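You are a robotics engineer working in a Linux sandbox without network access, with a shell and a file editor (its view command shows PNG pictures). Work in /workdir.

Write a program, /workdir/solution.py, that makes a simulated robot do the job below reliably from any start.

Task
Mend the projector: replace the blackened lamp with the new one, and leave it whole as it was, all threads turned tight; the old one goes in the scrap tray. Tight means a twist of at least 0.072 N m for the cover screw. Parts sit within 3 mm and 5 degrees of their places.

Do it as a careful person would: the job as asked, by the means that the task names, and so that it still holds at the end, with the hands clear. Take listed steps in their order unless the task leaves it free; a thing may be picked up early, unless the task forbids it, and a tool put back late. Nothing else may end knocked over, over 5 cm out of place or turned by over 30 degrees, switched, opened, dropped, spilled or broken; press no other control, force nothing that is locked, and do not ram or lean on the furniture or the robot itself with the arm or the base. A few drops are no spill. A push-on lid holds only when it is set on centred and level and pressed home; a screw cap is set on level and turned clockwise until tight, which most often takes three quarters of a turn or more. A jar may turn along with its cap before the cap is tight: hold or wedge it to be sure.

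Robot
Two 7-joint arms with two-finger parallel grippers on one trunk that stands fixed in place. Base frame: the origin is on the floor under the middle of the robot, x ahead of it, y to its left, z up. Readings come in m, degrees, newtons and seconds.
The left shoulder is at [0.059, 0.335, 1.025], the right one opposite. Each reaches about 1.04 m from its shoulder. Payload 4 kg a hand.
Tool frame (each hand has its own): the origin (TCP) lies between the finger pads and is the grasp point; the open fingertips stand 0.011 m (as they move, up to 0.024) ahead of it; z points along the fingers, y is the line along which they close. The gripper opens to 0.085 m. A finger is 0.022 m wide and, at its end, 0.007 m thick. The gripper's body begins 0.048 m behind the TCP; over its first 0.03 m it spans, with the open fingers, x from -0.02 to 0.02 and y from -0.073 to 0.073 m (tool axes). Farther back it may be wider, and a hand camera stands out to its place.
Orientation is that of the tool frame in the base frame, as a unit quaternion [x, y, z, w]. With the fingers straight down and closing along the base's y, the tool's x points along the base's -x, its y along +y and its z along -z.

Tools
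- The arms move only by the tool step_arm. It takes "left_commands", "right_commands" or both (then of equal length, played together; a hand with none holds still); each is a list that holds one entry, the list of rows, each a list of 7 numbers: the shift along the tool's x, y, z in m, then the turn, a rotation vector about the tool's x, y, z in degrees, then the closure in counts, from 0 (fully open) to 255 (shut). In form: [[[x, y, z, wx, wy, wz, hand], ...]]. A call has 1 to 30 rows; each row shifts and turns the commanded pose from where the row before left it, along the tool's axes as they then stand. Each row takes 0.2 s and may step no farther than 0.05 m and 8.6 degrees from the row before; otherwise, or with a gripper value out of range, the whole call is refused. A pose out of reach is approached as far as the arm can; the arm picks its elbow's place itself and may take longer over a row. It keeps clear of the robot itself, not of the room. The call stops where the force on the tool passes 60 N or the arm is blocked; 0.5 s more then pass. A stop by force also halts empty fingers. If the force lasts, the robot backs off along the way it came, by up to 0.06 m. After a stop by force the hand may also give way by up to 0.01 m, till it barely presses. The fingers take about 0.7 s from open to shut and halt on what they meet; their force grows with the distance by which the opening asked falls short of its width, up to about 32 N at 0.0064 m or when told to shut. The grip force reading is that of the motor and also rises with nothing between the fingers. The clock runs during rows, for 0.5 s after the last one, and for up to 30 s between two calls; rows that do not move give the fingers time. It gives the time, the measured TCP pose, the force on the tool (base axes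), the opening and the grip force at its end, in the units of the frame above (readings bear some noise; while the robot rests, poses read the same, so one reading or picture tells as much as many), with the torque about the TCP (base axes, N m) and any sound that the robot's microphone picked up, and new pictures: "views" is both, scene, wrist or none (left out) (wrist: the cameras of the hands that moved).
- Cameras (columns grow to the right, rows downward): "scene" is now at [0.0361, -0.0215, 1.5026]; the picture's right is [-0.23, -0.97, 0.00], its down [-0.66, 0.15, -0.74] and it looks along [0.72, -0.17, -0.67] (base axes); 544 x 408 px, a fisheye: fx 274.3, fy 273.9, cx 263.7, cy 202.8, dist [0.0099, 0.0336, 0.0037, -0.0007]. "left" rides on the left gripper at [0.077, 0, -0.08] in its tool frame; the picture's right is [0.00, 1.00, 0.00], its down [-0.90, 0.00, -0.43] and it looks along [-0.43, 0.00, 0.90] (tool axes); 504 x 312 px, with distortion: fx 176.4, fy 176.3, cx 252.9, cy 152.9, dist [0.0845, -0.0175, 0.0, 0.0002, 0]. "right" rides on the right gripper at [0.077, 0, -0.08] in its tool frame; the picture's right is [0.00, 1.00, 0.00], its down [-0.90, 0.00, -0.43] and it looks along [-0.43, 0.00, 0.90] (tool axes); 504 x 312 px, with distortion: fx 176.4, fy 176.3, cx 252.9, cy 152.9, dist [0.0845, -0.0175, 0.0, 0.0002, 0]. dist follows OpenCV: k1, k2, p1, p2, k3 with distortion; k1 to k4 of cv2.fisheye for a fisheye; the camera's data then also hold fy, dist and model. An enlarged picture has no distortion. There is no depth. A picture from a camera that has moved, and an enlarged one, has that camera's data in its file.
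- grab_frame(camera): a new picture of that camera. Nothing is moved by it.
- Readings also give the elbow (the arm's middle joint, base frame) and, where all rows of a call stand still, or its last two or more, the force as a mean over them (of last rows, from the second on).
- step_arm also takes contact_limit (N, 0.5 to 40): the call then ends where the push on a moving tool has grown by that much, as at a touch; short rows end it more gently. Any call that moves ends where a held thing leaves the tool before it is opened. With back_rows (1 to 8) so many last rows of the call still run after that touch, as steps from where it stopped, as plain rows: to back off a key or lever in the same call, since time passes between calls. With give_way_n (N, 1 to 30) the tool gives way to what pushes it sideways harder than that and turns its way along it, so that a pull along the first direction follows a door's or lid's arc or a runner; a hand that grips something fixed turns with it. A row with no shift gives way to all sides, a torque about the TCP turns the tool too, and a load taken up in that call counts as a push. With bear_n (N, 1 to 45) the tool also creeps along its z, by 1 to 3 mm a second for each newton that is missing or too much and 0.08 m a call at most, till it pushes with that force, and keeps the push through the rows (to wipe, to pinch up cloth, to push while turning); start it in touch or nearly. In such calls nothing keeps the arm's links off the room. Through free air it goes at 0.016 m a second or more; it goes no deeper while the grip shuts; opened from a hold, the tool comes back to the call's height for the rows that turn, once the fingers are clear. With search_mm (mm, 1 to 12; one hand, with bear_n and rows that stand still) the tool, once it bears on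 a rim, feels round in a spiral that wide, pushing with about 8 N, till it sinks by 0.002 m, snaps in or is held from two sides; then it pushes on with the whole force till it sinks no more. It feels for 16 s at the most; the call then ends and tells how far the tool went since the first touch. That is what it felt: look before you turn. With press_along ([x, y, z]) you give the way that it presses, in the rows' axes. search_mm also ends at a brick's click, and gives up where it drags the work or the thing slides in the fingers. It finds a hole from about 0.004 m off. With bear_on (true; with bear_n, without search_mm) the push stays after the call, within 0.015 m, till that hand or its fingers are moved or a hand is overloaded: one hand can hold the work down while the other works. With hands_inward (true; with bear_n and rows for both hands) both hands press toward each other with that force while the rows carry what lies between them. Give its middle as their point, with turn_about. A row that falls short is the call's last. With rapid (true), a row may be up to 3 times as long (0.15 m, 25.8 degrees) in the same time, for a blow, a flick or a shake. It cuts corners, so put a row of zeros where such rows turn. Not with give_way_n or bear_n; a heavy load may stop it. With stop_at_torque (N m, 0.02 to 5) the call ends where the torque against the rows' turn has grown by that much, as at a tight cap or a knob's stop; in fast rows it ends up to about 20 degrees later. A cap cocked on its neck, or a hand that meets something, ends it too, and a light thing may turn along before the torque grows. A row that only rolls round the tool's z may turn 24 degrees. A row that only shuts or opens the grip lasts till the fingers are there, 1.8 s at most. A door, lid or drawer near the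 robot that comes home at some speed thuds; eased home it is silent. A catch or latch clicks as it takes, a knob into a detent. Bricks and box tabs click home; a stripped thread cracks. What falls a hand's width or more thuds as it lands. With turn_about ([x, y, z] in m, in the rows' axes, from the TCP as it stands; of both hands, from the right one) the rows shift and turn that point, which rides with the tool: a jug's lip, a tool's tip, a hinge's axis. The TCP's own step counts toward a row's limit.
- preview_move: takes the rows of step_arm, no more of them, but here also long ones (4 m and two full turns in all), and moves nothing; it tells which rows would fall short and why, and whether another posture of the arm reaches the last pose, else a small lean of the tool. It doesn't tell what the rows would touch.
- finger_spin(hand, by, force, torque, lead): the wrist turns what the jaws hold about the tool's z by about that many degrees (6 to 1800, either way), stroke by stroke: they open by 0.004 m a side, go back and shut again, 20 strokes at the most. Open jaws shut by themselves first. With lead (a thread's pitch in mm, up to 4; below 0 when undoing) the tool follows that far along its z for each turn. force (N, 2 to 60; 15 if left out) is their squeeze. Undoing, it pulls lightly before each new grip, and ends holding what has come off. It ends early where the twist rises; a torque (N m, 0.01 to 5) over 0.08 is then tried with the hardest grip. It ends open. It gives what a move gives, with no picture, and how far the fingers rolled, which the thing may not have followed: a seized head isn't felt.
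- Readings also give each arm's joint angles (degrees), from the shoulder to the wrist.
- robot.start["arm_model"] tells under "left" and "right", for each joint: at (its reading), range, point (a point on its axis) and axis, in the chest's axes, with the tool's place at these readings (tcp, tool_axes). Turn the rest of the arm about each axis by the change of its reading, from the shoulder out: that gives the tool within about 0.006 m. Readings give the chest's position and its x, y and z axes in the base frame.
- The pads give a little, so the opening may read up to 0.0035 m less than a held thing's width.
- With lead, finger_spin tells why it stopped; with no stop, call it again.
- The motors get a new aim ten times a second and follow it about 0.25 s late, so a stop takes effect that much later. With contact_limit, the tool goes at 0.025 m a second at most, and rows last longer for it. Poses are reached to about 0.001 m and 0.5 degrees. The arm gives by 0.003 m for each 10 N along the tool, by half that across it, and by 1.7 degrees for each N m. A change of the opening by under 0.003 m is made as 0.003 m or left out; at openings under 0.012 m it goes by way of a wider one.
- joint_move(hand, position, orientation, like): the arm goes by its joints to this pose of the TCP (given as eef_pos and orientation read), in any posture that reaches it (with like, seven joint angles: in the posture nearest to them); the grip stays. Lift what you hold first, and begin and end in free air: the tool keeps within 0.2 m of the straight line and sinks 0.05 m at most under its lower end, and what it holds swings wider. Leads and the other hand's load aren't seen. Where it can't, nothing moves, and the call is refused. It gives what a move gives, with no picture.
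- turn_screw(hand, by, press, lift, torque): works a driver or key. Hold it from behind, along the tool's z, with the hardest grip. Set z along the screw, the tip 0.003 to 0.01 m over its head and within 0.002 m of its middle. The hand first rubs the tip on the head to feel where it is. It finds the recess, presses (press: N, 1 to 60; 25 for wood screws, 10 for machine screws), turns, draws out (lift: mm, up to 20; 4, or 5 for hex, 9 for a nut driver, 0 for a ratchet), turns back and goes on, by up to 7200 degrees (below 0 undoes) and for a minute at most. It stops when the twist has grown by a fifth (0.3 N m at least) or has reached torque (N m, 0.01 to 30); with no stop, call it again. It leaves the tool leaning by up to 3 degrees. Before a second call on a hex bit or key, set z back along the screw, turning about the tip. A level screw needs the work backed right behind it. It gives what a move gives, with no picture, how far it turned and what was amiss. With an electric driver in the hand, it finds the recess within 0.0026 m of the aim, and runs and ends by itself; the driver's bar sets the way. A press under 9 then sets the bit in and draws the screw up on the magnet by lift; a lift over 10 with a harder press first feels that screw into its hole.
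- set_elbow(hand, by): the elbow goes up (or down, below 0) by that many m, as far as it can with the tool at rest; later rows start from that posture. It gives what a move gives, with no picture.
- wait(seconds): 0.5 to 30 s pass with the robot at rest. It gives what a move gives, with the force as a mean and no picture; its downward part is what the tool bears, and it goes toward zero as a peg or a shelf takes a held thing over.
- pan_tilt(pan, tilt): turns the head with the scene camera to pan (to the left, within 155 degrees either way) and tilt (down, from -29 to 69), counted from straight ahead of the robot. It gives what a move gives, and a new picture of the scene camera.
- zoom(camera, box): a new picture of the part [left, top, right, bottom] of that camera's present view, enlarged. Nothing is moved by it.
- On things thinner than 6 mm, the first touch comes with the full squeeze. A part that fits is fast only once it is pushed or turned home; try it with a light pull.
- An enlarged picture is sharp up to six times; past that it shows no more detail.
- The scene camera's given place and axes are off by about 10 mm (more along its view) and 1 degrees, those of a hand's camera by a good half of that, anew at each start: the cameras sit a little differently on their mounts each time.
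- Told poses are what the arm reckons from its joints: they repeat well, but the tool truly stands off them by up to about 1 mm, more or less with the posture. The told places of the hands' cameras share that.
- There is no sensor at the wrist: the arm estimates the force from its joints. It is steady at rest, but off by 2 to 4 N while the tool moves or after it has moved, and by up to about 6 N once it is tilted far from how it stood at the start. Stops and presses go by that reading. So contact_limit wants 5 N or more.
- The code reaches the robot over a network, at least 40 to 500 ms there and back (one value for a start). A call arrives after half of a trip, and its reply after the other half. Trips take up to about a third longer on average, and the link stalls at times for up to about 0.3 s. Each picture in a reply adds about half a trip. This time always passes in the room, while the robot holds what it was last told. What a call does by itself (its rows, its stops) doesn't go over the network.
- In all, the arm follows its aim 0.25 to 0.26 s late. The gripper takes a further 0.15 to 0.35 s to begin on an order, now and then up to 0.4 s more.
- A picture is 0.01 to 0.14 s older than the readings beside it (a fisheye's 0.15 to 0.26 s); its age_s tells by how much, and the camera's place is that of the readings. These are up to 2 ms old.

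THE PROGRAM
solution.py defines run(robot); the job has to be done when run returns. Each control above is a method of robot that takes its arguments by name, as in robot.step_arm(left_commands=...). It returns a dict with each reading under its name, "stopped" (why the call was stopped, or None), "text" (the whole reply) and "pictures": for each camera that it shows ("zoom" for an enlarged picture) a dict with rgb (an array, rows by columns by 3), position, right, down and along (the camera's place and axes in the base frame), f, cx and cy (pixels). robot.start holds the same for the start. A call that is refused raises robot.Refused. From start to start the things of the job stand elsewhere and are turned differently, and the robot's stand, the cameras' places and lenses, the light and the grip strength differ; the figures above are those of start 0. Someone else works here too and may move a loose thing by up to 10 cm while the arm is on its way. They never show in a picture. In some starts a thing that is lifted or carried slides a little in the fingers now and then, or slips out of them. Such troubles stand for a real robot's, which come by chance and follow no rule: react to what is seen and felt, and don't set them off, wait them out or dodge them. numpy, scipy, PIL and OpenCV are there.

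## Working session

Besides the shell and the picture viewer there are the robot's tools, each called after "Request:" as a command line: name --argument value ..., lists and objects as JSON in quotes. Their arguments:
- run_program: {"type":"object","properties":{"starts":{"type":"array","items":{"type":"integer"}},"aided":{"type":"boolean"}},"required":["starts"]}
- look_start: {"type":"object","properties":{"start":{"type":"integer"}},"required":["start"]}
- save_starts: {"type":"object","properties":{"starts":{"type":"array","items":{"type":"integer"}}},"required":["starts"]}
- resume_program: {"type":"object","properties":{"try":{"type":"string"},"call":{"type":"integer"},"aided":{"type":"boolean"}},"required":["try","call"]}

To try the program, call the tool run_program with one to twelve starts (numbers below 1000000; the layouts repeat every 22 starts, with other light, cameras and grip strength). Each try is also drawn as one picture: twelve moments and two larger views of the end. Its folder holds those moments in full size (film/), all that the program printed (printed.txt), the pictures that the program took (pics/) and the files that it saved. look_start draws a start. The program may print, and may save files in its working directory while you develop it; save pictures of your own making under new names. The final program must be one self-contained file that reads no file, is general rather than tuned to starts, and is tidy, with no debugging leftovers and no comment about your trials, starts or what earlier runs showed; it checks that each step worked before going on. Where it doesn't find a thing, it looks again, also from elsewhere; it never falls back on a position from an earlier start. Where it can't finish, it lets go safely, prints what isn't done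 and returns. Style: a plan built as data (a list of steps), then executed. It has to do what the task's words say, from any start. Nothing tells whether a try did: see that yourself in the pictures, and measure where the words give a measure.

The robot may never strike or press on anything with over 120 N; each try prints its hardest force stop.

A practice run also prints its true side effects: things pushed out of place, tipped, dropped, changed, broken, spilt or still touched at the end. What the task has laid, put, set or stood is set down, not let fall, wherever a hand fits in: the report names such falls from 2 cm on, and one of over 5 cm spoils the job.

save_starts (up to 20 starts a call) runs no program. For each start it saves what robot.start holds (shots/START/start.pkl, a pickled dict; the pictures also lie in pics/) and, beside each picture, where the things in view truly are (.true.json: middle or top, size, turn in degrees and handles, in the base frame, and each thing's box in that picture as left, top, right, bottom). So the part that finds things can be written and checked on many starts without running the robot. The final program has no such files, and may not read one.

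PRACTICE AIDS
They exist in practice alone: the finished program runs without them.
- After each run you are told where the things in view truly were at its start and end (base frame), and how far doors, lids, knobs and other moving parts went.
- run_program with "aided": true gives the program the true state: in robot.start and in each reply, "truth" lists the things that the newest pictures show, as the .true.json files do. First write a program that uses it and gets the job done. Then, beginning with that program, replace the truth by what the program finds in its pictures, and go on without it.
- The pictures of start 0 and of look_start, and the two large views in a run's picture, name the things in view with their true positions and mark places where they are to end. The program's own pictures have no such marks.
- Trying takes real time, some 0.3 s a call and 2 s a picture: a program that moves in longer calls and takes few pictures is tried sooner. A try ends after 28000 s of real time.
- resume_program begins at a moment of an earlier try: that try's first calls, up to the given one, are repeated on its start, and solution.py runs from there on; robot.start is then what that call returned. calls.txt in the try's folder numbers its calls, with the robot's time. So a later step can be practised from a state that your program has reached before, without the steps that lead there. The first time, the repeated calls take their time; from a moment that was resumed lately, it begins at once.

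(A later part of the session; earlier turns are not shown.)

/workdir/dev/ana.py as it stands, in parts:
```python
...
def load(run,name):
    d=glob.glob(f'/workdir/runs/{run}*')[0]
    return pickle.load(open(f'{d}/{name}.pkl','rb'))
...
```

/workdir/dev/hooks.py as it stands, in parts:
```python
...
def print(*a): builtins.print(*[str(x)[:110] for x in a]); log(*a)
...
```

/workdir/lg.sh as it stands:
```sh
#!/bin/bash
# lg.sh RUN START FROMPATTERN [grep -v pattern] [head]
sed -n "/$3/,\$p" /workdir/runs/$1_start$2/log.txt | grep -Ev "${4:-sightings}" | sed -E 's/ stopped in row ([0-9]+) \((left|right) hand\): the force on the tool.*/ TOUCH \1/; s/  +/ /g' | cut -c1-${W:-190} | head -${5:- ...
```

Request:
run_program --starts '[12,13,14,15,16,17,18,19,20,21,0,5]' --aided true

```text
start 12: the program ran to its end; ended at 1948 s after 1065 calls; force stops 0; side effects: none; picture: runs/071_start12/film.png
truly, at the start (base frame, m): projector middle [0.611, 0.038, 0.81], turned -105.0 degrees; lamp middle [0.743, -0.15, 0.776], turned 43.0 degrees; lamp cover middle [0.595, -0.019, 0.843], turned -105.0 degrees; cover screw middle [0.6, -0.058, 0.882], turned -105.0 degrees; scrap tray top [0.682, 0.273, 0.744], turned -80.0 degrees; stubby screwdriver middle [0.676, -0.213, 0.764], turned -84.0 degrees; projector board middle [0.677, -0.273, 0.75], turned -84.0 degrees
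truly, at the end (base frame, m): projector middle [0.611, 0.038, 0.81], turned -105.0 degrees; lamp middle [0.595, -0.019, 0.835], turned -76.0 degrees; lamp cover middle [0.594, -0.02, 0.843], turned -105.0 degrees; blackened lamp middle [0.684, 0.261, 0.772], turned 99.0 degrees; scrap tray top [0.682, 0.273, 0.744], turned -80.0 degrees; projector board middle [0.678, -0.273, 0.75], turned -84.0 degrees; scrap tray middle [0.682, 0.273, 0.752], turned -80.0 degrees; stubby screwdriver middle [0.679, -0.211, 0.764], turned -86.0 degrees
The projector is mended.

start 13: the program ran to its end; ended at 2128 s after 1030 calls; force stops 0; side effects: pj driver on the floor; picture: runs/071_start13/film.png
truly, at the start (base frame, m): projector middle [0.701, 0.141, 0.81], turned -77.0 degrees; lamp middle [0.594, -0.044, 0.776], turned 70.0 degrees; lamp cover middle [0.714, 0.083, 0.843], turned -77.0 degrees; scrap tray top [0.724, 0.377, 0.744], turned -110.0 degrees; stubby screwdriver middle [0.655, -0.092, 0.764], turned -89.0 degrees; projector board middle [0.651, -0.152, 0.75], turned -89.0 degrees
truly, at the end (base frame, m): projector middle [0.582, 0.125, 0.81], turned -78.0 degrees; lamp middle [0.594, 0.066, 0.835], turned -145.0 degrees; lamp cover middle [0.594, 0.066, 0.843], turned -78.0 degrees; blackened lamp middle [0.724, 0.377, 0.772], turned -110.0 degrees; scrap tray top [0.724, 0.377, 0.744], turned -110.0 degrees; scrap tray middle [0.724, 0.377, 0.752], turned -110.0 degrees; projector board middle [0.65, -0.15, 0.75], turned -89.0 degrees
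Could not put the screwdriver back: no place for the screwdriver.
Could not put away what is held: no place for the screwdriver.
Not done: put the screwdriver back; slide the projector back to its place.

start 14: the program ran to its end; ended at 2225 s after 1092 calls; force stops 0; side effects: none; picture: runs/071_start14/film.png
truly, at the start (base frame, m): projector middle [0.637, 0.033, 0.81], turned -89.0 degrees; lamp middle [0.808, -0.183, 0.776], turned -91.0 degrees; lamp cover middle [0.638, -0.027, 0.843], turned -89.0 degrees; scrap tray top [0.748, 0.272, 0.744], turned -94.0 degrees; stubby screwdriver middle [0.728, -0.212, 0.764], turned -91.0 degrees
truly, at the end (base frame, m): projector middle [0.637, 0.033, 0.81], turned -89.0 degrees; lamp middle [0.638, -0.027, 0.835], turned 3.0 degrees; lamp cover middle [0.637, -0.028, 0.843], turned -89.0 degrees; blackened lamp middle [0.749, 0.272, 0.772], turned -63.0 degrees; scrap tray top [0.748, 0.272, 0.744], turned -94.0 degrees; projector board middle [0.725, -0.273, 0.75], turned -91.0 degrees; scrap tray middle [0.748, 0.272, 0.752], turned -94.0 degrees; stubby screwdriver middle [0.731, -0.209, 0.764], turned -92.0 degrees
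The projector is mended.

start 15: the program ran to its end; ended at 1971 s after 950 calls; force stops 0; side effects: none; picture: runs/071_start15/film.png
truly, at the start (base frame, m): projector middle [0.566, 0.073, 0.81], turned -92.0 degrees; lamp middle [0.778, -0.141, 0.776], turned 48.0 degrees; lamp cover middle [0.564, 0.014, 0.843], turned -92.0 degrees; cover screw middle [0.579, -0.023, 0.882], turned -92.0 degrees; cover screw middle [0.55, 0.05, 0.882], turned -92.0 degrees; scrap tray top [0.722, 0.26, 0.744], turned -107.0 degrees; stubby screwdriver middle [0.668, -0.162, 0.764], turned -87.0 degrees; projector board middle [0.665, -0.222, 0.75], turned -87.0 degrees; scrap tray middle [0.722, 0.26, 0.752], turned -107.0 degrees
truly, at the end (base frame, m): projector middle [0.566, 0.073, 0.81], turned -91.0 degrees; lamp middle [0.565, 0.014, 0.835], turned 124.0 degrees; lamp cover middle [0.565, 0.014, 0.843], turned -91.0 degrees; cover screw middle [0.579, -0.023, 0.882], turned 128.0 degrees; cover screw middle [0.551, 0.05, 0.882], turned 157.0 degrees; blackened lamp middle [0.724, 0.259, 0.772], turned -108.0 degrees; scrap tray top [0.722, 0.26, 0.744], turned -107.0 degrees; projector board middle [0.666, -0.221, 0.75], turned -87.0 degrees; scrap tray middle [0.722, 0.26, 0.752], turned -107.0 degrees; stubby screwdriver middle [0.669, -0.16, 0.764], turned -88.0 degrees
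The projector is mended.

start 16: the program ran to its end; ended at 793 s after 438 calls; force stops 0; side effects: pj driver on the floor; picture: runs/071_start16/film.png
truly, at the start (base frame, m): projector middle [0.552, 0.443, 0.81], turned -31.0 degrees; lamp middle [0.675, 0.317, 0.776], turned -106.0 degrees; lamp cover middle [0.603, 0.412, 0.843], turned -31.0 degrees; cover screw middle [0.642, 0.407, 0.882], turned -31.0 degrees; cover screw middle [0.564, 0.418, 0.882], turned -31.0 degrees; scrap tray top [0.431, 0.69, 0.744], turned -32.0 degrees; scrap tray middle [0.431, 0.69, 0.752], turned -32.0 degrees
truly, at the end (base frame, m): projector middle [0.552, 0.443, 0.81], turned -31.0 degrees; lamp middle [0.675, 0.316, 0.776], turned -106.0 degrees; lamp cover middle [0.603, 0.412, 0.843], turned -31.0 degrees; cover screw middle [0.642, 0.407, 0.882], turned -27.0 degrees; cover screw middle [0.564, 0.418, 0.882], turned -31.0 degrees; scrap tray top [0.431, 0.69, 0.744], turned -32.0 degrees; scrap tray middle [0.431, 0.69, 0.752], turned -32.0 degrees
Could not break the cover screws loose: the slots of the screw cannot be made out.
Could not put away what is held: no place for the screwdriver.
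Not done: break the cover screws loose; lay the screwdriver down; undo the first screw; stand the first screw

start 17: the program did not end by itself; ended at 141 s after 92 calls; force stops 0; side effects: none; picture: runs/071_start17/film.png
truly, at the start (base frame, m): projector middle [0.67, 0.034, 0.81], turned -113.0 degrees; lamp middle [0.728, -0.159, 0.776], turned 39.0 degrees; lamp cover middle [0.647, -0.021, 0.843], turned -113.0 degrees; cover screw middle [0.646, -0.06, 0.882], turned -113.0 degrees; cover screw middle [0.647, 0.018, 0.882], turned -113.0 degrees; scrap tray top [0.675, 0.271, 0.744], turned -102.0 degrees; scrap tray middle [0.675, 0.271, 0.752], turned -102.0 degrees
truly, at the end (base frame, m): projector middle [0.654, 0.025, 0.81], turned -114.0 degrees; lamp middle [0.728, -0.159, 0.776], turned 39.0 degrees; lamp cover middle [0.629, -0.029, 0.843], turned -114.0 degrees; cover screw middle [0.628, -0.068, 0.882], turned -114.0 degrees; cover screw middle [0.63, 0.01, 0.882], turned -114.0 degrees; scrap tray top [0.675, 0.271, 0.744], turned -102.0 degrees; stubby screwdriver middle [0.679, -0.205, 0.764], turned -87.0 degrees; projector board middle [0.678, -0.265, 0.75], turned -87.0 degrees; scrap tray middle [0.675, 0.271, 0.752], turned -102.0 degrees; projector leaflet middle [0.999, 0.083, 0.873], turned -91.0 degrees

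start 18: the program ran to its end; ended at 2144 s after 1111 calls; force stops 0; side effects: none; picture: runs/071_start18/film.png
truly, at the start (base frame, m): projector middle [0.589, 0.144, 0.81], turned -79.0 degrees; lamp middle [0.833, -0.03, 0.752], turned 93.0 degrees; lamp cover middle [0.6, 0.086, 0.843], turned -79.0 degrees; cover screw middle [0.579, 0.118, 0.882], turned -79.0 degrees; scrap tray top [0.681, 0.392, 0.744], turned -110.0 degrees; scrap tray middle [0.681, 0.392, 0.752], turned -110.0 degrees
truly, at the end (base frame, m): projector middle [0.579, 0.133, 0.81], turned -81.0 degrees; lamp middle [0.589, 0.075, 0.835], turned 76.0 degrees; lamp cover middle [0.589, 0.074, 0.843], turned -81.0 degrees; cover screw middle [0.568, 0.107, 0.882], turned 142.0 degrees; blackened lamp middle [0.682, 0.392, 0.772], turned -94.0 degrees; scrap tray top [0.681, 0.392, 0.744], turned -110.0 degrees; scrap tray middle [0.681, 0.392, 0.752], turned -110.0 degrees; projector board middle [0.67, -0.172, 0.75], turned -86.0 degrees
The projector is mended.

start 19: the program ran to its end; ended at 2294 s after 1071 calls; force stops 0; side effects: none; picture: runs/071_start19/film.png
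truly, at the start (base frame, m): projector middle [0.599, 0.03, 0.81], turned -111.0 degrees; lamp middle [0.824, -0.186, 0.768], turned 0.0 degrees; lamp cover middle [0.577, -0.026, 0.843], turned -111.0 degrees; scrap tray top [0.712, 0.265, 0.744], turned -92.0 degrees
truly, at the end (base frame, m): projector middle [0.598, 0.03, 0.81], turned -112.0 degrees; lamp cover middle [0.575, -0.026, 0.843], turned -112.0 degrees; blackened lamp middle [0.712, 0.265, 0.772], turned 78.0 degrees; scrap tray top [0.712, 0.265, 0.744], turned -92.0 degrees; projector board middle [0.665, -0.255, 0.75], turned -90.0 degrees; scrap tray middle [0.712, 0.265, 0.752], turned -92.0 degrees; stubby screwdriver middle [0.667, -0.193, 0.764], turned -90.0 degrees
The projector is mended.

start 20: the program ran to its end; ended at 2295 s after 1044 calls; force stops 0; side effects: none; picture: runs/071_start20/film.png
truly, at the start (base frame, m): projector middle [0.693, -0.06, 0.81], turned -78.0 degrees; lamp middle [0.837, -0.314, 0.753], turned -97.0 degrees; lamp cover middle [0.705, -0.118, 0.843], turned -78.0 degrees; cover screw middle [0.683, -0.086, 0.882], turned -78.0 degrees; scrap tray top [0.676, 0.17, 0.744], turned -100.0 degrees; stubby screwdriver middle [0.672, -0.315, 0.764], turned -95.0 degrees; projector board middle [0.661, -0.374, 0.75], turned -95.0 degrees; scrap tray middle [0.676, 0.17, 0.752], turned -100.0 degrees
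truly, at the end (base frame, m): projector middle [0.675, -0.062, 0.81], turned -80.0 degrees; lamp middle [0.685, -0.121, 0.835], turned 80.0 degrees; lamp cover middle [0.685, -0.121, 0.843], turned -80.0 degrees; cover screw middle [0.706, -0.154, 0.882], turned 29.0 degrees; blackened lamp middle [0.676, 0.17, 0.772], turned -131.0 degrees; scrap tray top [0.676, 0.17, 0.744], turned -100.0 degrees; projector board middle [0.663, -0.375, 0.75], turned -96.0 degrees; stubby screwdriver middle [0.675, -0.313, 0.764], turned -97.0 degrees; scrap tray middle [0.676, 0.17, 0.752], turned -100.0 degrees
The projector is mended.

start 21: the program ran to its end; ended at 3127 s after 1618 calls; force stops 0; side effects: none; picture: runs/071_start21/film.png
truly, at the start (base frame, m): projector middle [0.707, 0.136, 0.81], turned -99.0 degrees; lamp middle [0.715, -0.073, 0.776], turned 23.0 degrees; lamp cover middle [0.698, 0.078, 0.843], turned -99.0 degrees; scrap tray top [0.68, 0.396, 0.744], turned -121.0 degrees; stubby screwdriver middle [0.663, -0.094, 0.764], turned -86.0 degrees; projector board middle [0.662, -0.154, 0.75], turned -86.0 degrees; scrap tray middle [0.68, 0.396, 0.752], turned -121.0 degrees
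truly, at the end (base frame, m): projector middle [0.609, 0.094, 0.81], turned -102.0 degrees; lamp middle [0.597, 0.036, 0.835], turned -108.0 degrees; lamp cover middle [0.596, 0.035, 0.843], turned -102.0 degrees; cover screw middle [0.589, 0.074, 0.882], turned -178.0 degrees; blackened lamp middle [0.679, 0.396, 0.772], turned -106.0 degrees; scrap tray top [0.68, 0.396, 0.744], turned -121.0 degrees; scrap tray middle [0.68, 0.396, 0.752], turned -121.0 degrees; projector board middle [0.661, -0.158, 0.75], turned -86.0 degrees
Could not put the second screw back and run it in: the screw does not go down.
Not done: put the second screw back and run it in; tighten the cover screws; put the screwdriver back; slide t

start 0: the program ran to its end; ended at 2212 s after 1079 calls; force stops 0; side effects: none; picture: runs/071_start0/film.png
truly, at the start (base frame, m): projector middle [0.638, 0.055, 0.81], turned -82.0 degrees; lamp middle [0.787, -0.163, 0.776], turned 168.0 degrees; lamp cover middle [0.646, -0.004, 0.843], turned -82.0 degrees; cover screw middle [0.666, -0.038, 0.882], turned -82.0 degrees; cover screw middle [0.626, 0.03, 0.882], turned -82.0 degrees; scrap tray top [0.707, 0.282, 0.744], turned -72.0 degrees; scrap tray middle [0.707, 0.282, 0.752], turned -72.0 degrees; stubby screwdriver middle [0.673, -0.19, 0.764], turned -84.0 degrees; projector board middle [0.675, -0.25, 0.75], turned -84.0 degrees
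truly, at the end (base frame, m): projector middle [0.638, 0.055, 0.81], turned -82.0 degrees; lamp middle [0.646, -0.004, 0.835], turned -111.0 degrees; lamp cover middle [0.646, -0.004, 0.843], turned -82.0 degrees; cover screw middle [0.666, -0.038, 0.882], turned 76.0 degrees; cover screw middle [0.626, 0.029, 0.882], turned 82.0 degrees; blackened lamp middle [0.707, 0.282, 0.772], turned 64.0 degrees; scrap tray top [0.707, 0.282, 0.744], turned -72.0 degrees; projector board middle [0.675, -0.25, 0.75], turned -84.0 degrees; scrap tray middle [0.707, 0.282, 0.752], turned -72.0 degrees; stubby screwdriver middle [0.675, -0.188, 0.765], turned -85.0 degrees
The projector is mended.

start 5: the program ran to its end; ended at 1963 s after 1073 calls; force stops 0; side effects: none; picture: runs/071_start5/film.png
truly, at the start (base frame, m): projector middle [0.65, 0.033, 0.81], turned -100.0 degrees; lamp middle [0.803, -0.198, 0.776], turned 113.0 degrees; lamp cover middle [0.639, -0.025, 0.843], turned -100.0 degrees; scrap tray top [0.757, 0.266, 0.744], turned -86.0 degrees; stubby screwdriver middle [0.705, -0.19, 0.764], turned -91.0 degrees; projector board middle [0.699, -0.25, 0.75], turned -91.0 degrees
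truly, at the end (base frame, m): projector middle [0.649, 0.033, 0.81], turned -100.0 degrees; lamp middle [0.638, -0.025, 0.835], turned -166.0 degrees; lamp cover middle [0.638, -0.025, 0.843], turned -101.0 degrees; blackened lamp middle [0.758, 0.266, 0.772], turned -56.0 degrees; scrap tray top [0.757, 0.266, 0.744], turned -86.0 degrees; projector board middle [0.702, -0.249, 0.75], turned -91.0 degrees; stubby screwdriver middle [0.71, -0.19, 0.764], turned -94.0 degrees; scrap tray middle [0.757, 0.266, 0.752], turned -86.0 degrees
The projector is mended.
```

```bash
cd /workdir; tail -12 runs/071_start17/log.txt | cut -c1-220; tail -5 runs/071_start17/calls.txt; cat runs/071_start17/printed.txt; ls -la runs/071_start17 | tail -8; echo; tail -5 runs/068_start14/log.txt | cut -c1-220;  tail -3 runs/068_start14/calls.txt; free -m; cat /sys/fs/cgroup/memory.max /sys/fs/cgroup/memory.events 2>/dev/null; dmesg 2>/dev/null | tail -5; df -h /workdir /tmp
```

```text
   74 c56   sightings new lamp 10.6s v013 [(0.71, [0.744, -0.163, 0.753]), (0.58, [0.186, -0.035, 0.753]), (0.56, [0.673, -0.221, 0.753])] err [ 15.7  -4.1 -23.1] yaw -18.3/39.0 tilt 90.0/0
   84 c59   examine right new lamp v014 score 0.81 [ 0.727  -0.159   0.7475] d 0.25 err [-1.  0.  0.] yaw 0.0/39.0 tilt 0.0/0
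   84 c60   examine right new lamp v015 score 0.82 [ 0.7268 -0.1593  0.7477] d 0.25 err [-1.2 -0.3  0.2] yaw 0.0/39.0 tilt 0.0/0
   92 c67   sightings pair of pegs 17.4s v016 [(0.77, [0.752, -0.174, 0.754]), (0.74, [0.769, -0.332, 0.75]), (0.71, [0.591, -0.197, 0.753])] err [-14.8 158.4  -0.3] yaw 2.9/-87.0
  102 c70   examine right pair of pegs v017 score 0.54 [ 0.7398 -0.1708  0.7578] d 0.25 err [-26.9 161.8  -2.2] yaw 3.7/-87.0
  102 c71   examine right pair of pegs v018 score 0.48 [ 0.7413 -0.1685  0.7544] d 0.25 err [-25.4 164.2  -5.6] yaw 3.7/-87.0
  113 c75     ELBOW [57.8, 59.6, 60.5, 89.5, -21.3, 33.8, -53.0] [36.9, 47.0, 18.6, 88.6, 40.6, 38.7, -101.3] None
  113 c76   examine right pair of pegs v019 score 0.94 [ 0.768  -0.3342  0.7566] d 0.25 err [ 1.3 -1.5 -3.4] yaw -86.4/-87.0
  113 c77   examine right pair of pegs v020 score 0.90 [ 0.7679 -0.3342  0.7565] d 0.25 err [ 1.2 -1.6 -3.5] yaw -86.4/-87.0
  113 c77 STEP 2 slide the projector within reach real 216
  113 c77   plan projector cost 1.9 right [ 0.647  -0.0214  0.8685] tilt 5 posture [ 0.663 54.931  3.456 69.6   41.509]
  121 c81   examine right projector v021 score 0.98 [ 0.6464 -0.0214  0.8069] d 0.24 err [-0.3 -0.6 -0.3] yaw -113.0/-113.0 tilt 0.0/0
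88 133.5 s step_arm
89 137.2 s step_arm
90 138.5 s step_arm
91 139.7 s step_arm
92 140.9 s zoom
-rw-r--r--   1 agent agent   25119 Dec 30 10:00 v018_pairofpegs.jpg
-rw-r--r--   1 agent agent  475418 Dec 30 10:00 v018_pairofpegs.pkl
-rw-r--r--   1 agent agent   20126 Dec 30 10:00 v019_pairofpegs.jpg
-rw-r--r--   1 agent agent  475418 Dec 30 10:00 v019_pairofpegs.pkl
-rw-r--r--   1 agent agent   19287 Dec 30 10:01 v020_pairofpegs.jpg
-rw-r--r--   1 agent agent  475418 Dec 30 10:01 v020_pairofpegs.pkl
-rw-r--r--   1 agent agent   30570 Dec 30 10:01 v021_projector.jpg
-rw-r--r--   1 agent agent  475554 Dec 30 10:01 v021_projector.pkl

   95 c64   examine right new lamp v016 score 0.33 [ 0.6547 -0.1553  0.7544] d 0.24 err [-181.8   28.1  -21.6] yaw 179.2/-91.0 tilt 90.0/0
   95 c65   examine right new lamp v017 score 0.29 [ 0.6548 -0.1556  0.7543] d 0.24 err [-181.7   28.   -21.7] yaw 178.7/-91.0 tilt 90.0/0
  102 c69   examine right new lamp v018 score 0.76 [ 0.8087 -0.1838  0.7479] d 0.24 err [ 0.7 -0.8  0.4] yaw 0.0/-91.0 tilt 0.0/0
  102 c70   examine right new lamp v019 score 0.75 [ 0.8085 -0.184   0.748 ] d 0.24 err [ 0.5 -1.   0.5] yaw 0.0/-91.0 tilt 0.0/0
  109 c77   sightings pair of pegs 11.5s v020 [(0.75, [0.808, -0.344, 0.75]), (0.74, [0.638, -0.195, 0.754]), (0.7, [0.942, 0.188, 0.755])] err [ 1.9  1.5 -4.2] yaw -90.8/-91.0
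77 110.7 s zoom
78 131.4 s step_arm
79 137.0 s step_arm
               total        used        free      shared  buff/cache   available
Mem:            3984         434        2853          13         973        3550
Swap:              0           0           0
Filesystem      Size  Used Avail Use% Mounted on
/dev/vda        252G   16G   66G  19% /
/dev/vda        252G   16G   66G  19% /
```

```bash
cd /workdir; for s in 12 13 14 15 16 18 19 20 21 0 5; do echo "== $s $(tail -1 runs/071_start$s/log.txt)"; grep TROUBLE runs/071_start$s/log.txt | cut -c1-190; done
```

```text
== 12  1948 c1065 END real 2294
== 13  2127 c1030 END real 2427
  403 c209 TROUBLE the slots of the screw cannot be made out ['drive_screws', 'is_driven', 'slots_of']
 1996 c986 TROUBLE no place for the screwdriver ['put_driver_back', 'carry', 'put', 'plan', 'cheapest']
 2005 c990 TROUBLE no place for the screwdriver ['put_driver_back', 'carry', 'put', 'plan', 'cheapest']
 2012 c994 TROUBLE no place for the screwdriver ['put_driver_back', 'carry', 'put', 'plan', 'cheapest']
 2020 c998 TROUBLE no place for the screwdriver ['put_driver_back', 'carry', 'put', 'plan', 'cheapest']
== 14  2225 c1092 END real 2532
 1086 c531 TROUBLE something is in the way of the fingers at the cover ['fit_part', 'carry', 'take', 'seize']
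 1212 c598 TROUBLE the fingers did not get the screw ['run_screw_in', 'move_screw', 'take_screw']
== 15  1971 c950 END real 2267
== 16   793 c438 END real 1222
  183 c108 TROUBLE the screwdriver slipped out of the fingers ['drive_screws', 'ready_driver', 'swivel_driver', 'go', 'travel', 'move', 'pl', 'play', 'read']
  446 c252 TROUBLE the driver does not turn the screw ['drive_screws']
  522 c299 TROUBLE the slots of the screw cannot be made out ['drive_screws', 'is_driven', 'slots_of']
  673 c394 TROUBLE the slots of the screw cannot be made out ['drive_screws', 'is_driven', 'slots_of']
== 18  2144 c1111 END real 2567
  137 c90 TROUBLE the projector does not slide ['bring_projector_near', 'slide_projector']
== 19  2294 c1071 END real 2591
== 20  2294 c1044 END real 2604
== 21  3127 c1618 END real 3431
  132 c89 TROUBLE the projector does not slide ['bring_projector_near', 'slide_projector']
 2032 c1091 TROUBLE the screw does not go down ['run_screw_in']
 2385 c1263 TROUBLE the screw does not go down ['run_screw_in']
 2747 c1437 TROUBLE the screw does not go down ['run_screw_in']
 3119 c1615 TROUBLE the screw does not go down ['run_screw_in']
== 0  2212 c1079 END real 2491
== 5  1963 c1073 END real 2251
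 1286 c714 TROUBLE the cover screw slipped out of the fingers ['run_screw_in', 'move_screw', 'insert_screw', 'ap', 'approach', 'go', 'travel', 'move', 'pl', 'play', 'read']
 1881 c1030 TROUBLE the screwdriver slipped out of the fingers ['put_driver_back', 'swivel_driver', 'move', 'pl', 'play', 'read']
```

```bash
cd /workdir; ls tours* 2>/dev/null | head; find . -name 'tour*.pkl' | head -3; cat dev/off.py | head -30; python3 - <<'EOF'
import pickle
d=pickle.load(open('/workdir/runs/071_start17/v016_wide.pkl','rb')); print(d['pic']['rgb'].shape,d['pic']['rgb'].dtype)
EOF
```

```text
./runs/038_start23/tour.pkl
./runs/038_start38/tour.pkl
./runs/038_start32/tour.pkl
import sys,glob,pickle,time
for f in sorted(glob.glob('/workdir/src/[0123]*.py')): exec(compile(open(f).read(),f,'exec'))
from PIL import Image
np.set_printoptions(precision=4,suppress=True,linewidth=160)
def LV(f):
    d=pickle.load(open(f,'rb')); v=View(d['pic'],d['hand'],inverse(d['hand'])@d['camera']); v.raw=d['pic']['rgb']; v.pose=d['pose']; v.truth=d['truth']; v.name=f.split('runs/')[1][:-4]; v.in_the_way=[(fingers(0.085),v.hand)]; return v
def draw(v,shapes,pose,k=1):
    im=cv2.resize(v.raw,None,fx=k,fy=k,interpolation=cv2.INTER_CUBIC)
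    for t,_,px,n in outline(v,shapes,pose,5):
        for u in px:
            if abs(u)<3000: cv2.circle(im,(int(round((u.real+.5)*k-.5)),int(round((u.imag+.5)*k-.5))),0 if k==1 else 1,(0,255,0),-1)
    return im
def crop(v,im,pose,mid,r,k):
    c=(v.project(apply(pose,mid))+.5)*k; r=int(r); im=cv2.copyMakeBorder(im,r,r,r,r,cv2.BORDER_CONSTANT); return im[int(c.imag):int(c.imag)+2*r,int(c.real):int(c.real)+2*r]
def mont(ims,n,name='m'):
    h=max(i.shape[0] for i in ims); w=max(i.shape[1] for i in ims); M=np.zeros((h*((len(ims)+n-1)//n),w*n,3),np.uint8)
    for i,im in enumerate(ims): M[h*(i//n):h*(i//n)+im.shape[0],w*(i%n):w*(i%n)+im.shape[1]]=im
    Image.fromarray(M).save(f'/workdir/pics/{name}.png')
def true_lamp(v,name='lamp'):
    t=v.truth.get(name)
    if not t: return None
    t=t[0]
    if t['tilt']<10: return frame(np.array(t['centre'])-.0285*Z)
def tune(make,g,views,poses,slack,steps=(.6,.3,.15)):
    g=np.array(g,float)
    def sc(g,poses):
        t=0
        for v,P in zip(views,poses):
            for tint,_,px,n in outline(v,make(g),P,2):
                ok=v.shows(px,2); s=agreement(pick_up_pixels(v.slope(tint,1.2),px),n,tint)[ok]; t+=np.sqrt(np.maximum(s,0)).mean()*ok.sum()**.5 if ok.any() else 0
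(544, 544, 3) uint8
```

```bash
cd /workdir; W=220 ./lg.sh 071 13 'STEP 19' 'sightings| tip ' 60
```

```text
 1946 c966 STEP 19 put the screwdriver back real 2197
 1946 c967 grip screwdriver v145 sc 0.54 moved [-19.8 -0.6 -14.4] turn [ -0.1 -18.7 0.7] w 0.0337 new err [-6.9 0.6 8.3] yaw 179.9/-3.0 tilt 17.8/81
 1964 c970 right 30 {'contact_limit': 6} [0.596, -0.1771, 0.8217] F [-0.3, -0.4, 0.6] T 0.29 w 0.0337 g 24.3 j [49, 59, 28, 73, 16, 65, -115] TOUCH 29
 1966 c971 right 4 {'bear_n': 15.62} [0.5969, -0.1756, 0.8154] F [1.6, 1.0, 5.7] T -0.01 w 0.0337 g 24.1 j [50, 59, 28, 73, 16, 64, -115] 
 1968 c972 right 5 {'bear_n': 15.619999999999997} [0.5961, -0.1779, 0.8042] F [0.7, 1.9, 5.3] T 0.19 w 0.0337 g 24.7 j [40, 54, 21, 77, 10, 58, -107] 
 1970 c973 right 5 {'bear_n': 15.620000000000001} [0.5961, -0.1816, 0.789] F [1.5, -1.8, 2.8] T 0.17 w 0.0337 g 24.8 j [29, 50, 13, 81, 2, 51, -97] 
 1972 c974 right 5 {'bear_n': 15.620000000000001} [0.5971, -0.184, 0.775] F [-0.6, 1.9, 6.4] T 0.02 w 0.0337 g 24.3 j [16, 50, 3, 81, -6, 49, -84] 
 1973 c975 right 5 {'bear_n': 15.62} [0.5983, -0.1871, 0.7741] F [-3.7, -1.9, 20.4] T 0.07 w 0.0337 g 24.5 j [2, 52, -6, 80, -14, 51, -72] 
 1975 c976 right 5 {'bear_n': 15.62} [0.6006, -0.1912, 0.7741] F [-1.2, -1.9, 16.9] T 0.09 w 0.0337 g 24.4 j [-8, 58, -14, 76, -20, 57, -62] 
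 1977 c977 right 5 {'bear_n': 15.62} [0.6005, -0.1929, 0.7732] F [2.3, -2.4, 11.6] T 0.13 w 0.0337 g 24.6 j [-17, 65, -20, 71, -26, 65, -55] 
 1979 c978 right 5 {'bear_n': 15.62} [0.5997, -0.1938, 0.7706] F [1.6, -3.8, 11.6] T 0.02 w 0.0337 g 24.9 j [-21, 74, -24, 63, -29, 75, -51] 
 1982 c981 grip screwdriver v146 sc 0.66 moved [-16.8 -0.4 -74.7] turn [ 0.1 61.9 -0.2] w 0.0337 new err [-0.3 3.4 0.6] yaw 105.6/-75.0 tilt 73.9/14
 1996 c985 spots v147 58 [(0.58, -0.35), (0.62, -0.35), (0.54, -0.34), (0.66, -0.34), (0.72, -0.33)]
 1996 c985 taken screwdriver w 0.0337 g 24.6 j [-51.9, 35.5, -74.4, 82.8, 34.2, 87.3, 122.9]
 1996 c986 grip screwdriver v148 sc 0.72 moved [ 0.3 -0.2 -0.6] turn [-0. 0.6 -0.3] w 0.0337 new err [-0.3 -1.5 -1.6] yaw -34.8/144.0 tilt 132.5/49
 1996 c986 TROUBLE no place for the screwdriver ['put_driver_back', 'carry', 'put', 'plan', 'cheapest']
 1996 c986 STEP 19 put the screwdriver back real 2267
 1996 c987 grip screwdriver v149 sc 0.72 moved [ 0.1 0. -0.1] turn [ 0. -0. 0.1] w 0.0337 new err [-0.4 -1.5 -1.5] yaw -35.0/144.0 tilt 132.4/49
 2005 c989 spots v150 54 [(0.58, -0.35), (0.62, -0.35), (0.54, -0.34), (0.66, -0.34), (0.7, -0.33)]
 2005 c989 taken screwdriver w 0.0337 g 24.4 j [-51.9, 35.5, -74.4, 82.8, 34.2, 87.3, 122.9]
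 2005 c990 grip screwdriver v151 sc 0.73 moved [ 0.1 -0. -0.2] turn [-0. 0.1 -0.1] w 0.0337 new err [-0.6 -1.4 -1.3] yaw -34.9/144.0 tilt 132.5/49
 2005 c990 TROUBLE no place for the screwdriver ['put_driver_back', 'carry', 'put', 'plan', 'cheapest']
 2005 c990 STEP 19 put the screwdriver back real 2282
 2005 c991 grip screwdriver v152 sc 0.73 moved [-0.1 -0. 0.1] turn [-0. 0. -0.] w 0.0337 new err [-0.5 -1.4 -1.4] yaw -34.9/144.0 tilt 132.5/49
 2012 c993 spots v153 60 [(0.58, -0.35), (0.62, -0.35), (0.54, -0.34), (0.66, -0.34), (0.72, -0.33)]
 2012 c993 taken screwdriver w 0.0337 g 24.5 j [-51.9, 35.5, -74.4, 82.8, 34.2, 87.3, 122.9]
 2012 c994 grip screwdriver v154 sc 0.73 moved [-0. 0. 0.] turn [-0. 0. 0.] w 0.0337 new err [-0.5 -1.4 -1.4] yaw -34.9/144.0 tilt 132.6/49
 2012 c994 TROUBLE no place for the screwdriver ['put_driver_back', 'carry', 'put', 'plan', 'cheapest']
 2012 c994 STEP 19 put the screwdriver back real 2296
 2012 c995 grip screwdriver v155 sc 0.73 moved [ 0. -0. -0.] turn [-0. -0. -0.] w 0.0337 new err [-0.5 -1.4 -1.4] yaw -34.9/144.0 tilt 132.5/49
 2020 c997 spots v156 58 [(0.58, -0.35), (0.62, -0.35), (0.54, -0.34), (0.66, -0.34), (0.72, -0.33)]
 2020 c997 taken screwdriver w 0.0337 g 24.1 j [-51.9, 35.5, -74.4, 82.8, 34.2, 87.3, 122.9]
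 2020 c998 grip screwdriver v157 sc 0.73 moved [0. 0. 0.] turn [ 0. -0. 0.] w 0.0337 new err [-0.5 -1.4 -1.3] yaw -34.9/144.0 tilt 132.5/49
 2020 c998 TROUBLE no place for the screwdriver ['put_driver_back', 'carry', 'put', 'plan', 'cheapest']
 2020 c998 Could not put the screwdriver back: no place for the screwdriver.
 2020 c999 grip screwdriver v158 sc 0.73 moved [ 0. -0. -0.] turn [0. 0. 0.] w 0.0337 new err [-0.5 -1.4 -1.3] yaw -34.9/144.0 tilt 132.5/49
 2028 c1001 spots v159 55 [(0.58, -0.35), (0.62, -0.35), (0.54, -0.34), (0.66, -0.34), (0.7, -0.33)]
 2028 c1001 taken screwdriver w 0.0337 g 24.5 j [-51.9, 35.5, -74.4, 82.8, 34.2, 87.3, 122.9]
 2028 c1002 grip screwdriver v160 sc 0.73 moved [ 0.3 -0. -0.5] turn [0. 0.1 0.1] w 0.0337 new err [-0.9 -1.2 -0.9] yaw -34.9/144.0 tilt 132.6/49
 2028 c1003 grip screwdriver v161 sc 0.72 moved [-0.2 0. 0.3] turn [-0. -0. 0.1] w 0.0337 new err [-0.7 -1.4 -1.2] yaw -35.0/144.0 tilt 132.6/49
 2034 c1005 spots v162 54 [(0.58, -0.35), (0.62, -0.35), (0.54, -0.34), (0.66, -0.34), (0.7, -0.33)]
 2034 c1005 taken screwdriver w 0.0337 g 24.4 j [-51.9, 35.5, -74.4, 82.8, 34.2, 87.3, 122.9]
 2034 c1006 grip screwdriver v163 sc 0.73 moved [0. 0. 0.] turn [-0. -0.1 0.1] w 0.0337 new err [-0.7 -1.4 -1.2] yaw -35.1/144.0 tilt 132.6/49
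 2034 c1007 grip screwdriver v164 sc 0.73 moved [ 0. -0. -0.] turn [-0. 0. -0.] w 0.0337 new err [-0.7 -1.4 -1.2] yaw -35.1/144.0 tilt 132.6/49
 2041 c1009 spots v165 54 [(0.58, -0.35), (0.62, -0.35), (0.54, -0.34), (0.66, -0.34), (0.7, -0.33)]
 2041 c1009 taken screwdriver w 0.0337 g 24.5 j [-51.9, 35.5, -74.4, 82.8, 34.2, 87.3, 122.9]
 2041 c1010 grip screwdriver v166 sc 0.73 moved [-0. 0. 0.1] turn [-0. -0. 0.] w 0.0337 new err [-0.7 -1.5 -1.2] yaw -35.1/144.0 tilt 132.5/49
 2041 c1011 grip screwdriver v167 sc 0.73 moved [ 0. -0. -0.] turn [-0. -0. -0.] w 0.0337 new err [-0.7 -1.4 -1.2] yaw -35.1/144.0 tilt 132.5/49
 2047 c1013 spots v168 60 [(0.58, -0.35), (0.62, -0.35), (0.54, -0.34), (0.66, -0.34), (0.72, -0.33)]
 2047 c1013 taken screwdriver w 0.0337 g 24.4 j [-51.9, 35.5, -74.4, 82.8, 34.2, 87.3, 122.9]
 2047 c1014 grip screwdriver v169 sc 0.74 moved [-0. 0. 0.1] turn [-0. -0. 0.] w 0.0337 new err [-0.6 -1.5 -1.3] yaw -35.1/144.0 tilt 132.5/49
 2047 c1014 Could not put away what is held: no place for the screwdriver.
 2117 c1024 right 30 {'contact_limit': 6} [0.4888, -0.4072, 0.7669] F [1.3, 0.3, 0.7] T -0.02 w 0.0337 g 24.6 j [-43, 55, -54, 107, 59, 52, 103] TOUCH 16
 2118 c1025 right 1 {} [0.4888, -0.4073, 0.7669] F [1.9, 0.3, 0.2] T -0.02 w 0.0508 g 0.0 j [-43, 55, -54, 107, 59, 52, 103] heard: thud
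 2121 c1026 right 9 {'contact_limit': 10} [0.4885, -0.407, 0.8073] F [2.0, 0.6, -0.2] T 0.04 w 0.0508 g 0.1 j [-45, 52, -58, 106, 54, 56, 107] heard: thud
 2127 c1030 Not done: put the screwdriver back; slide the projector back to its place.
 2127 c1030 END real 2427
```

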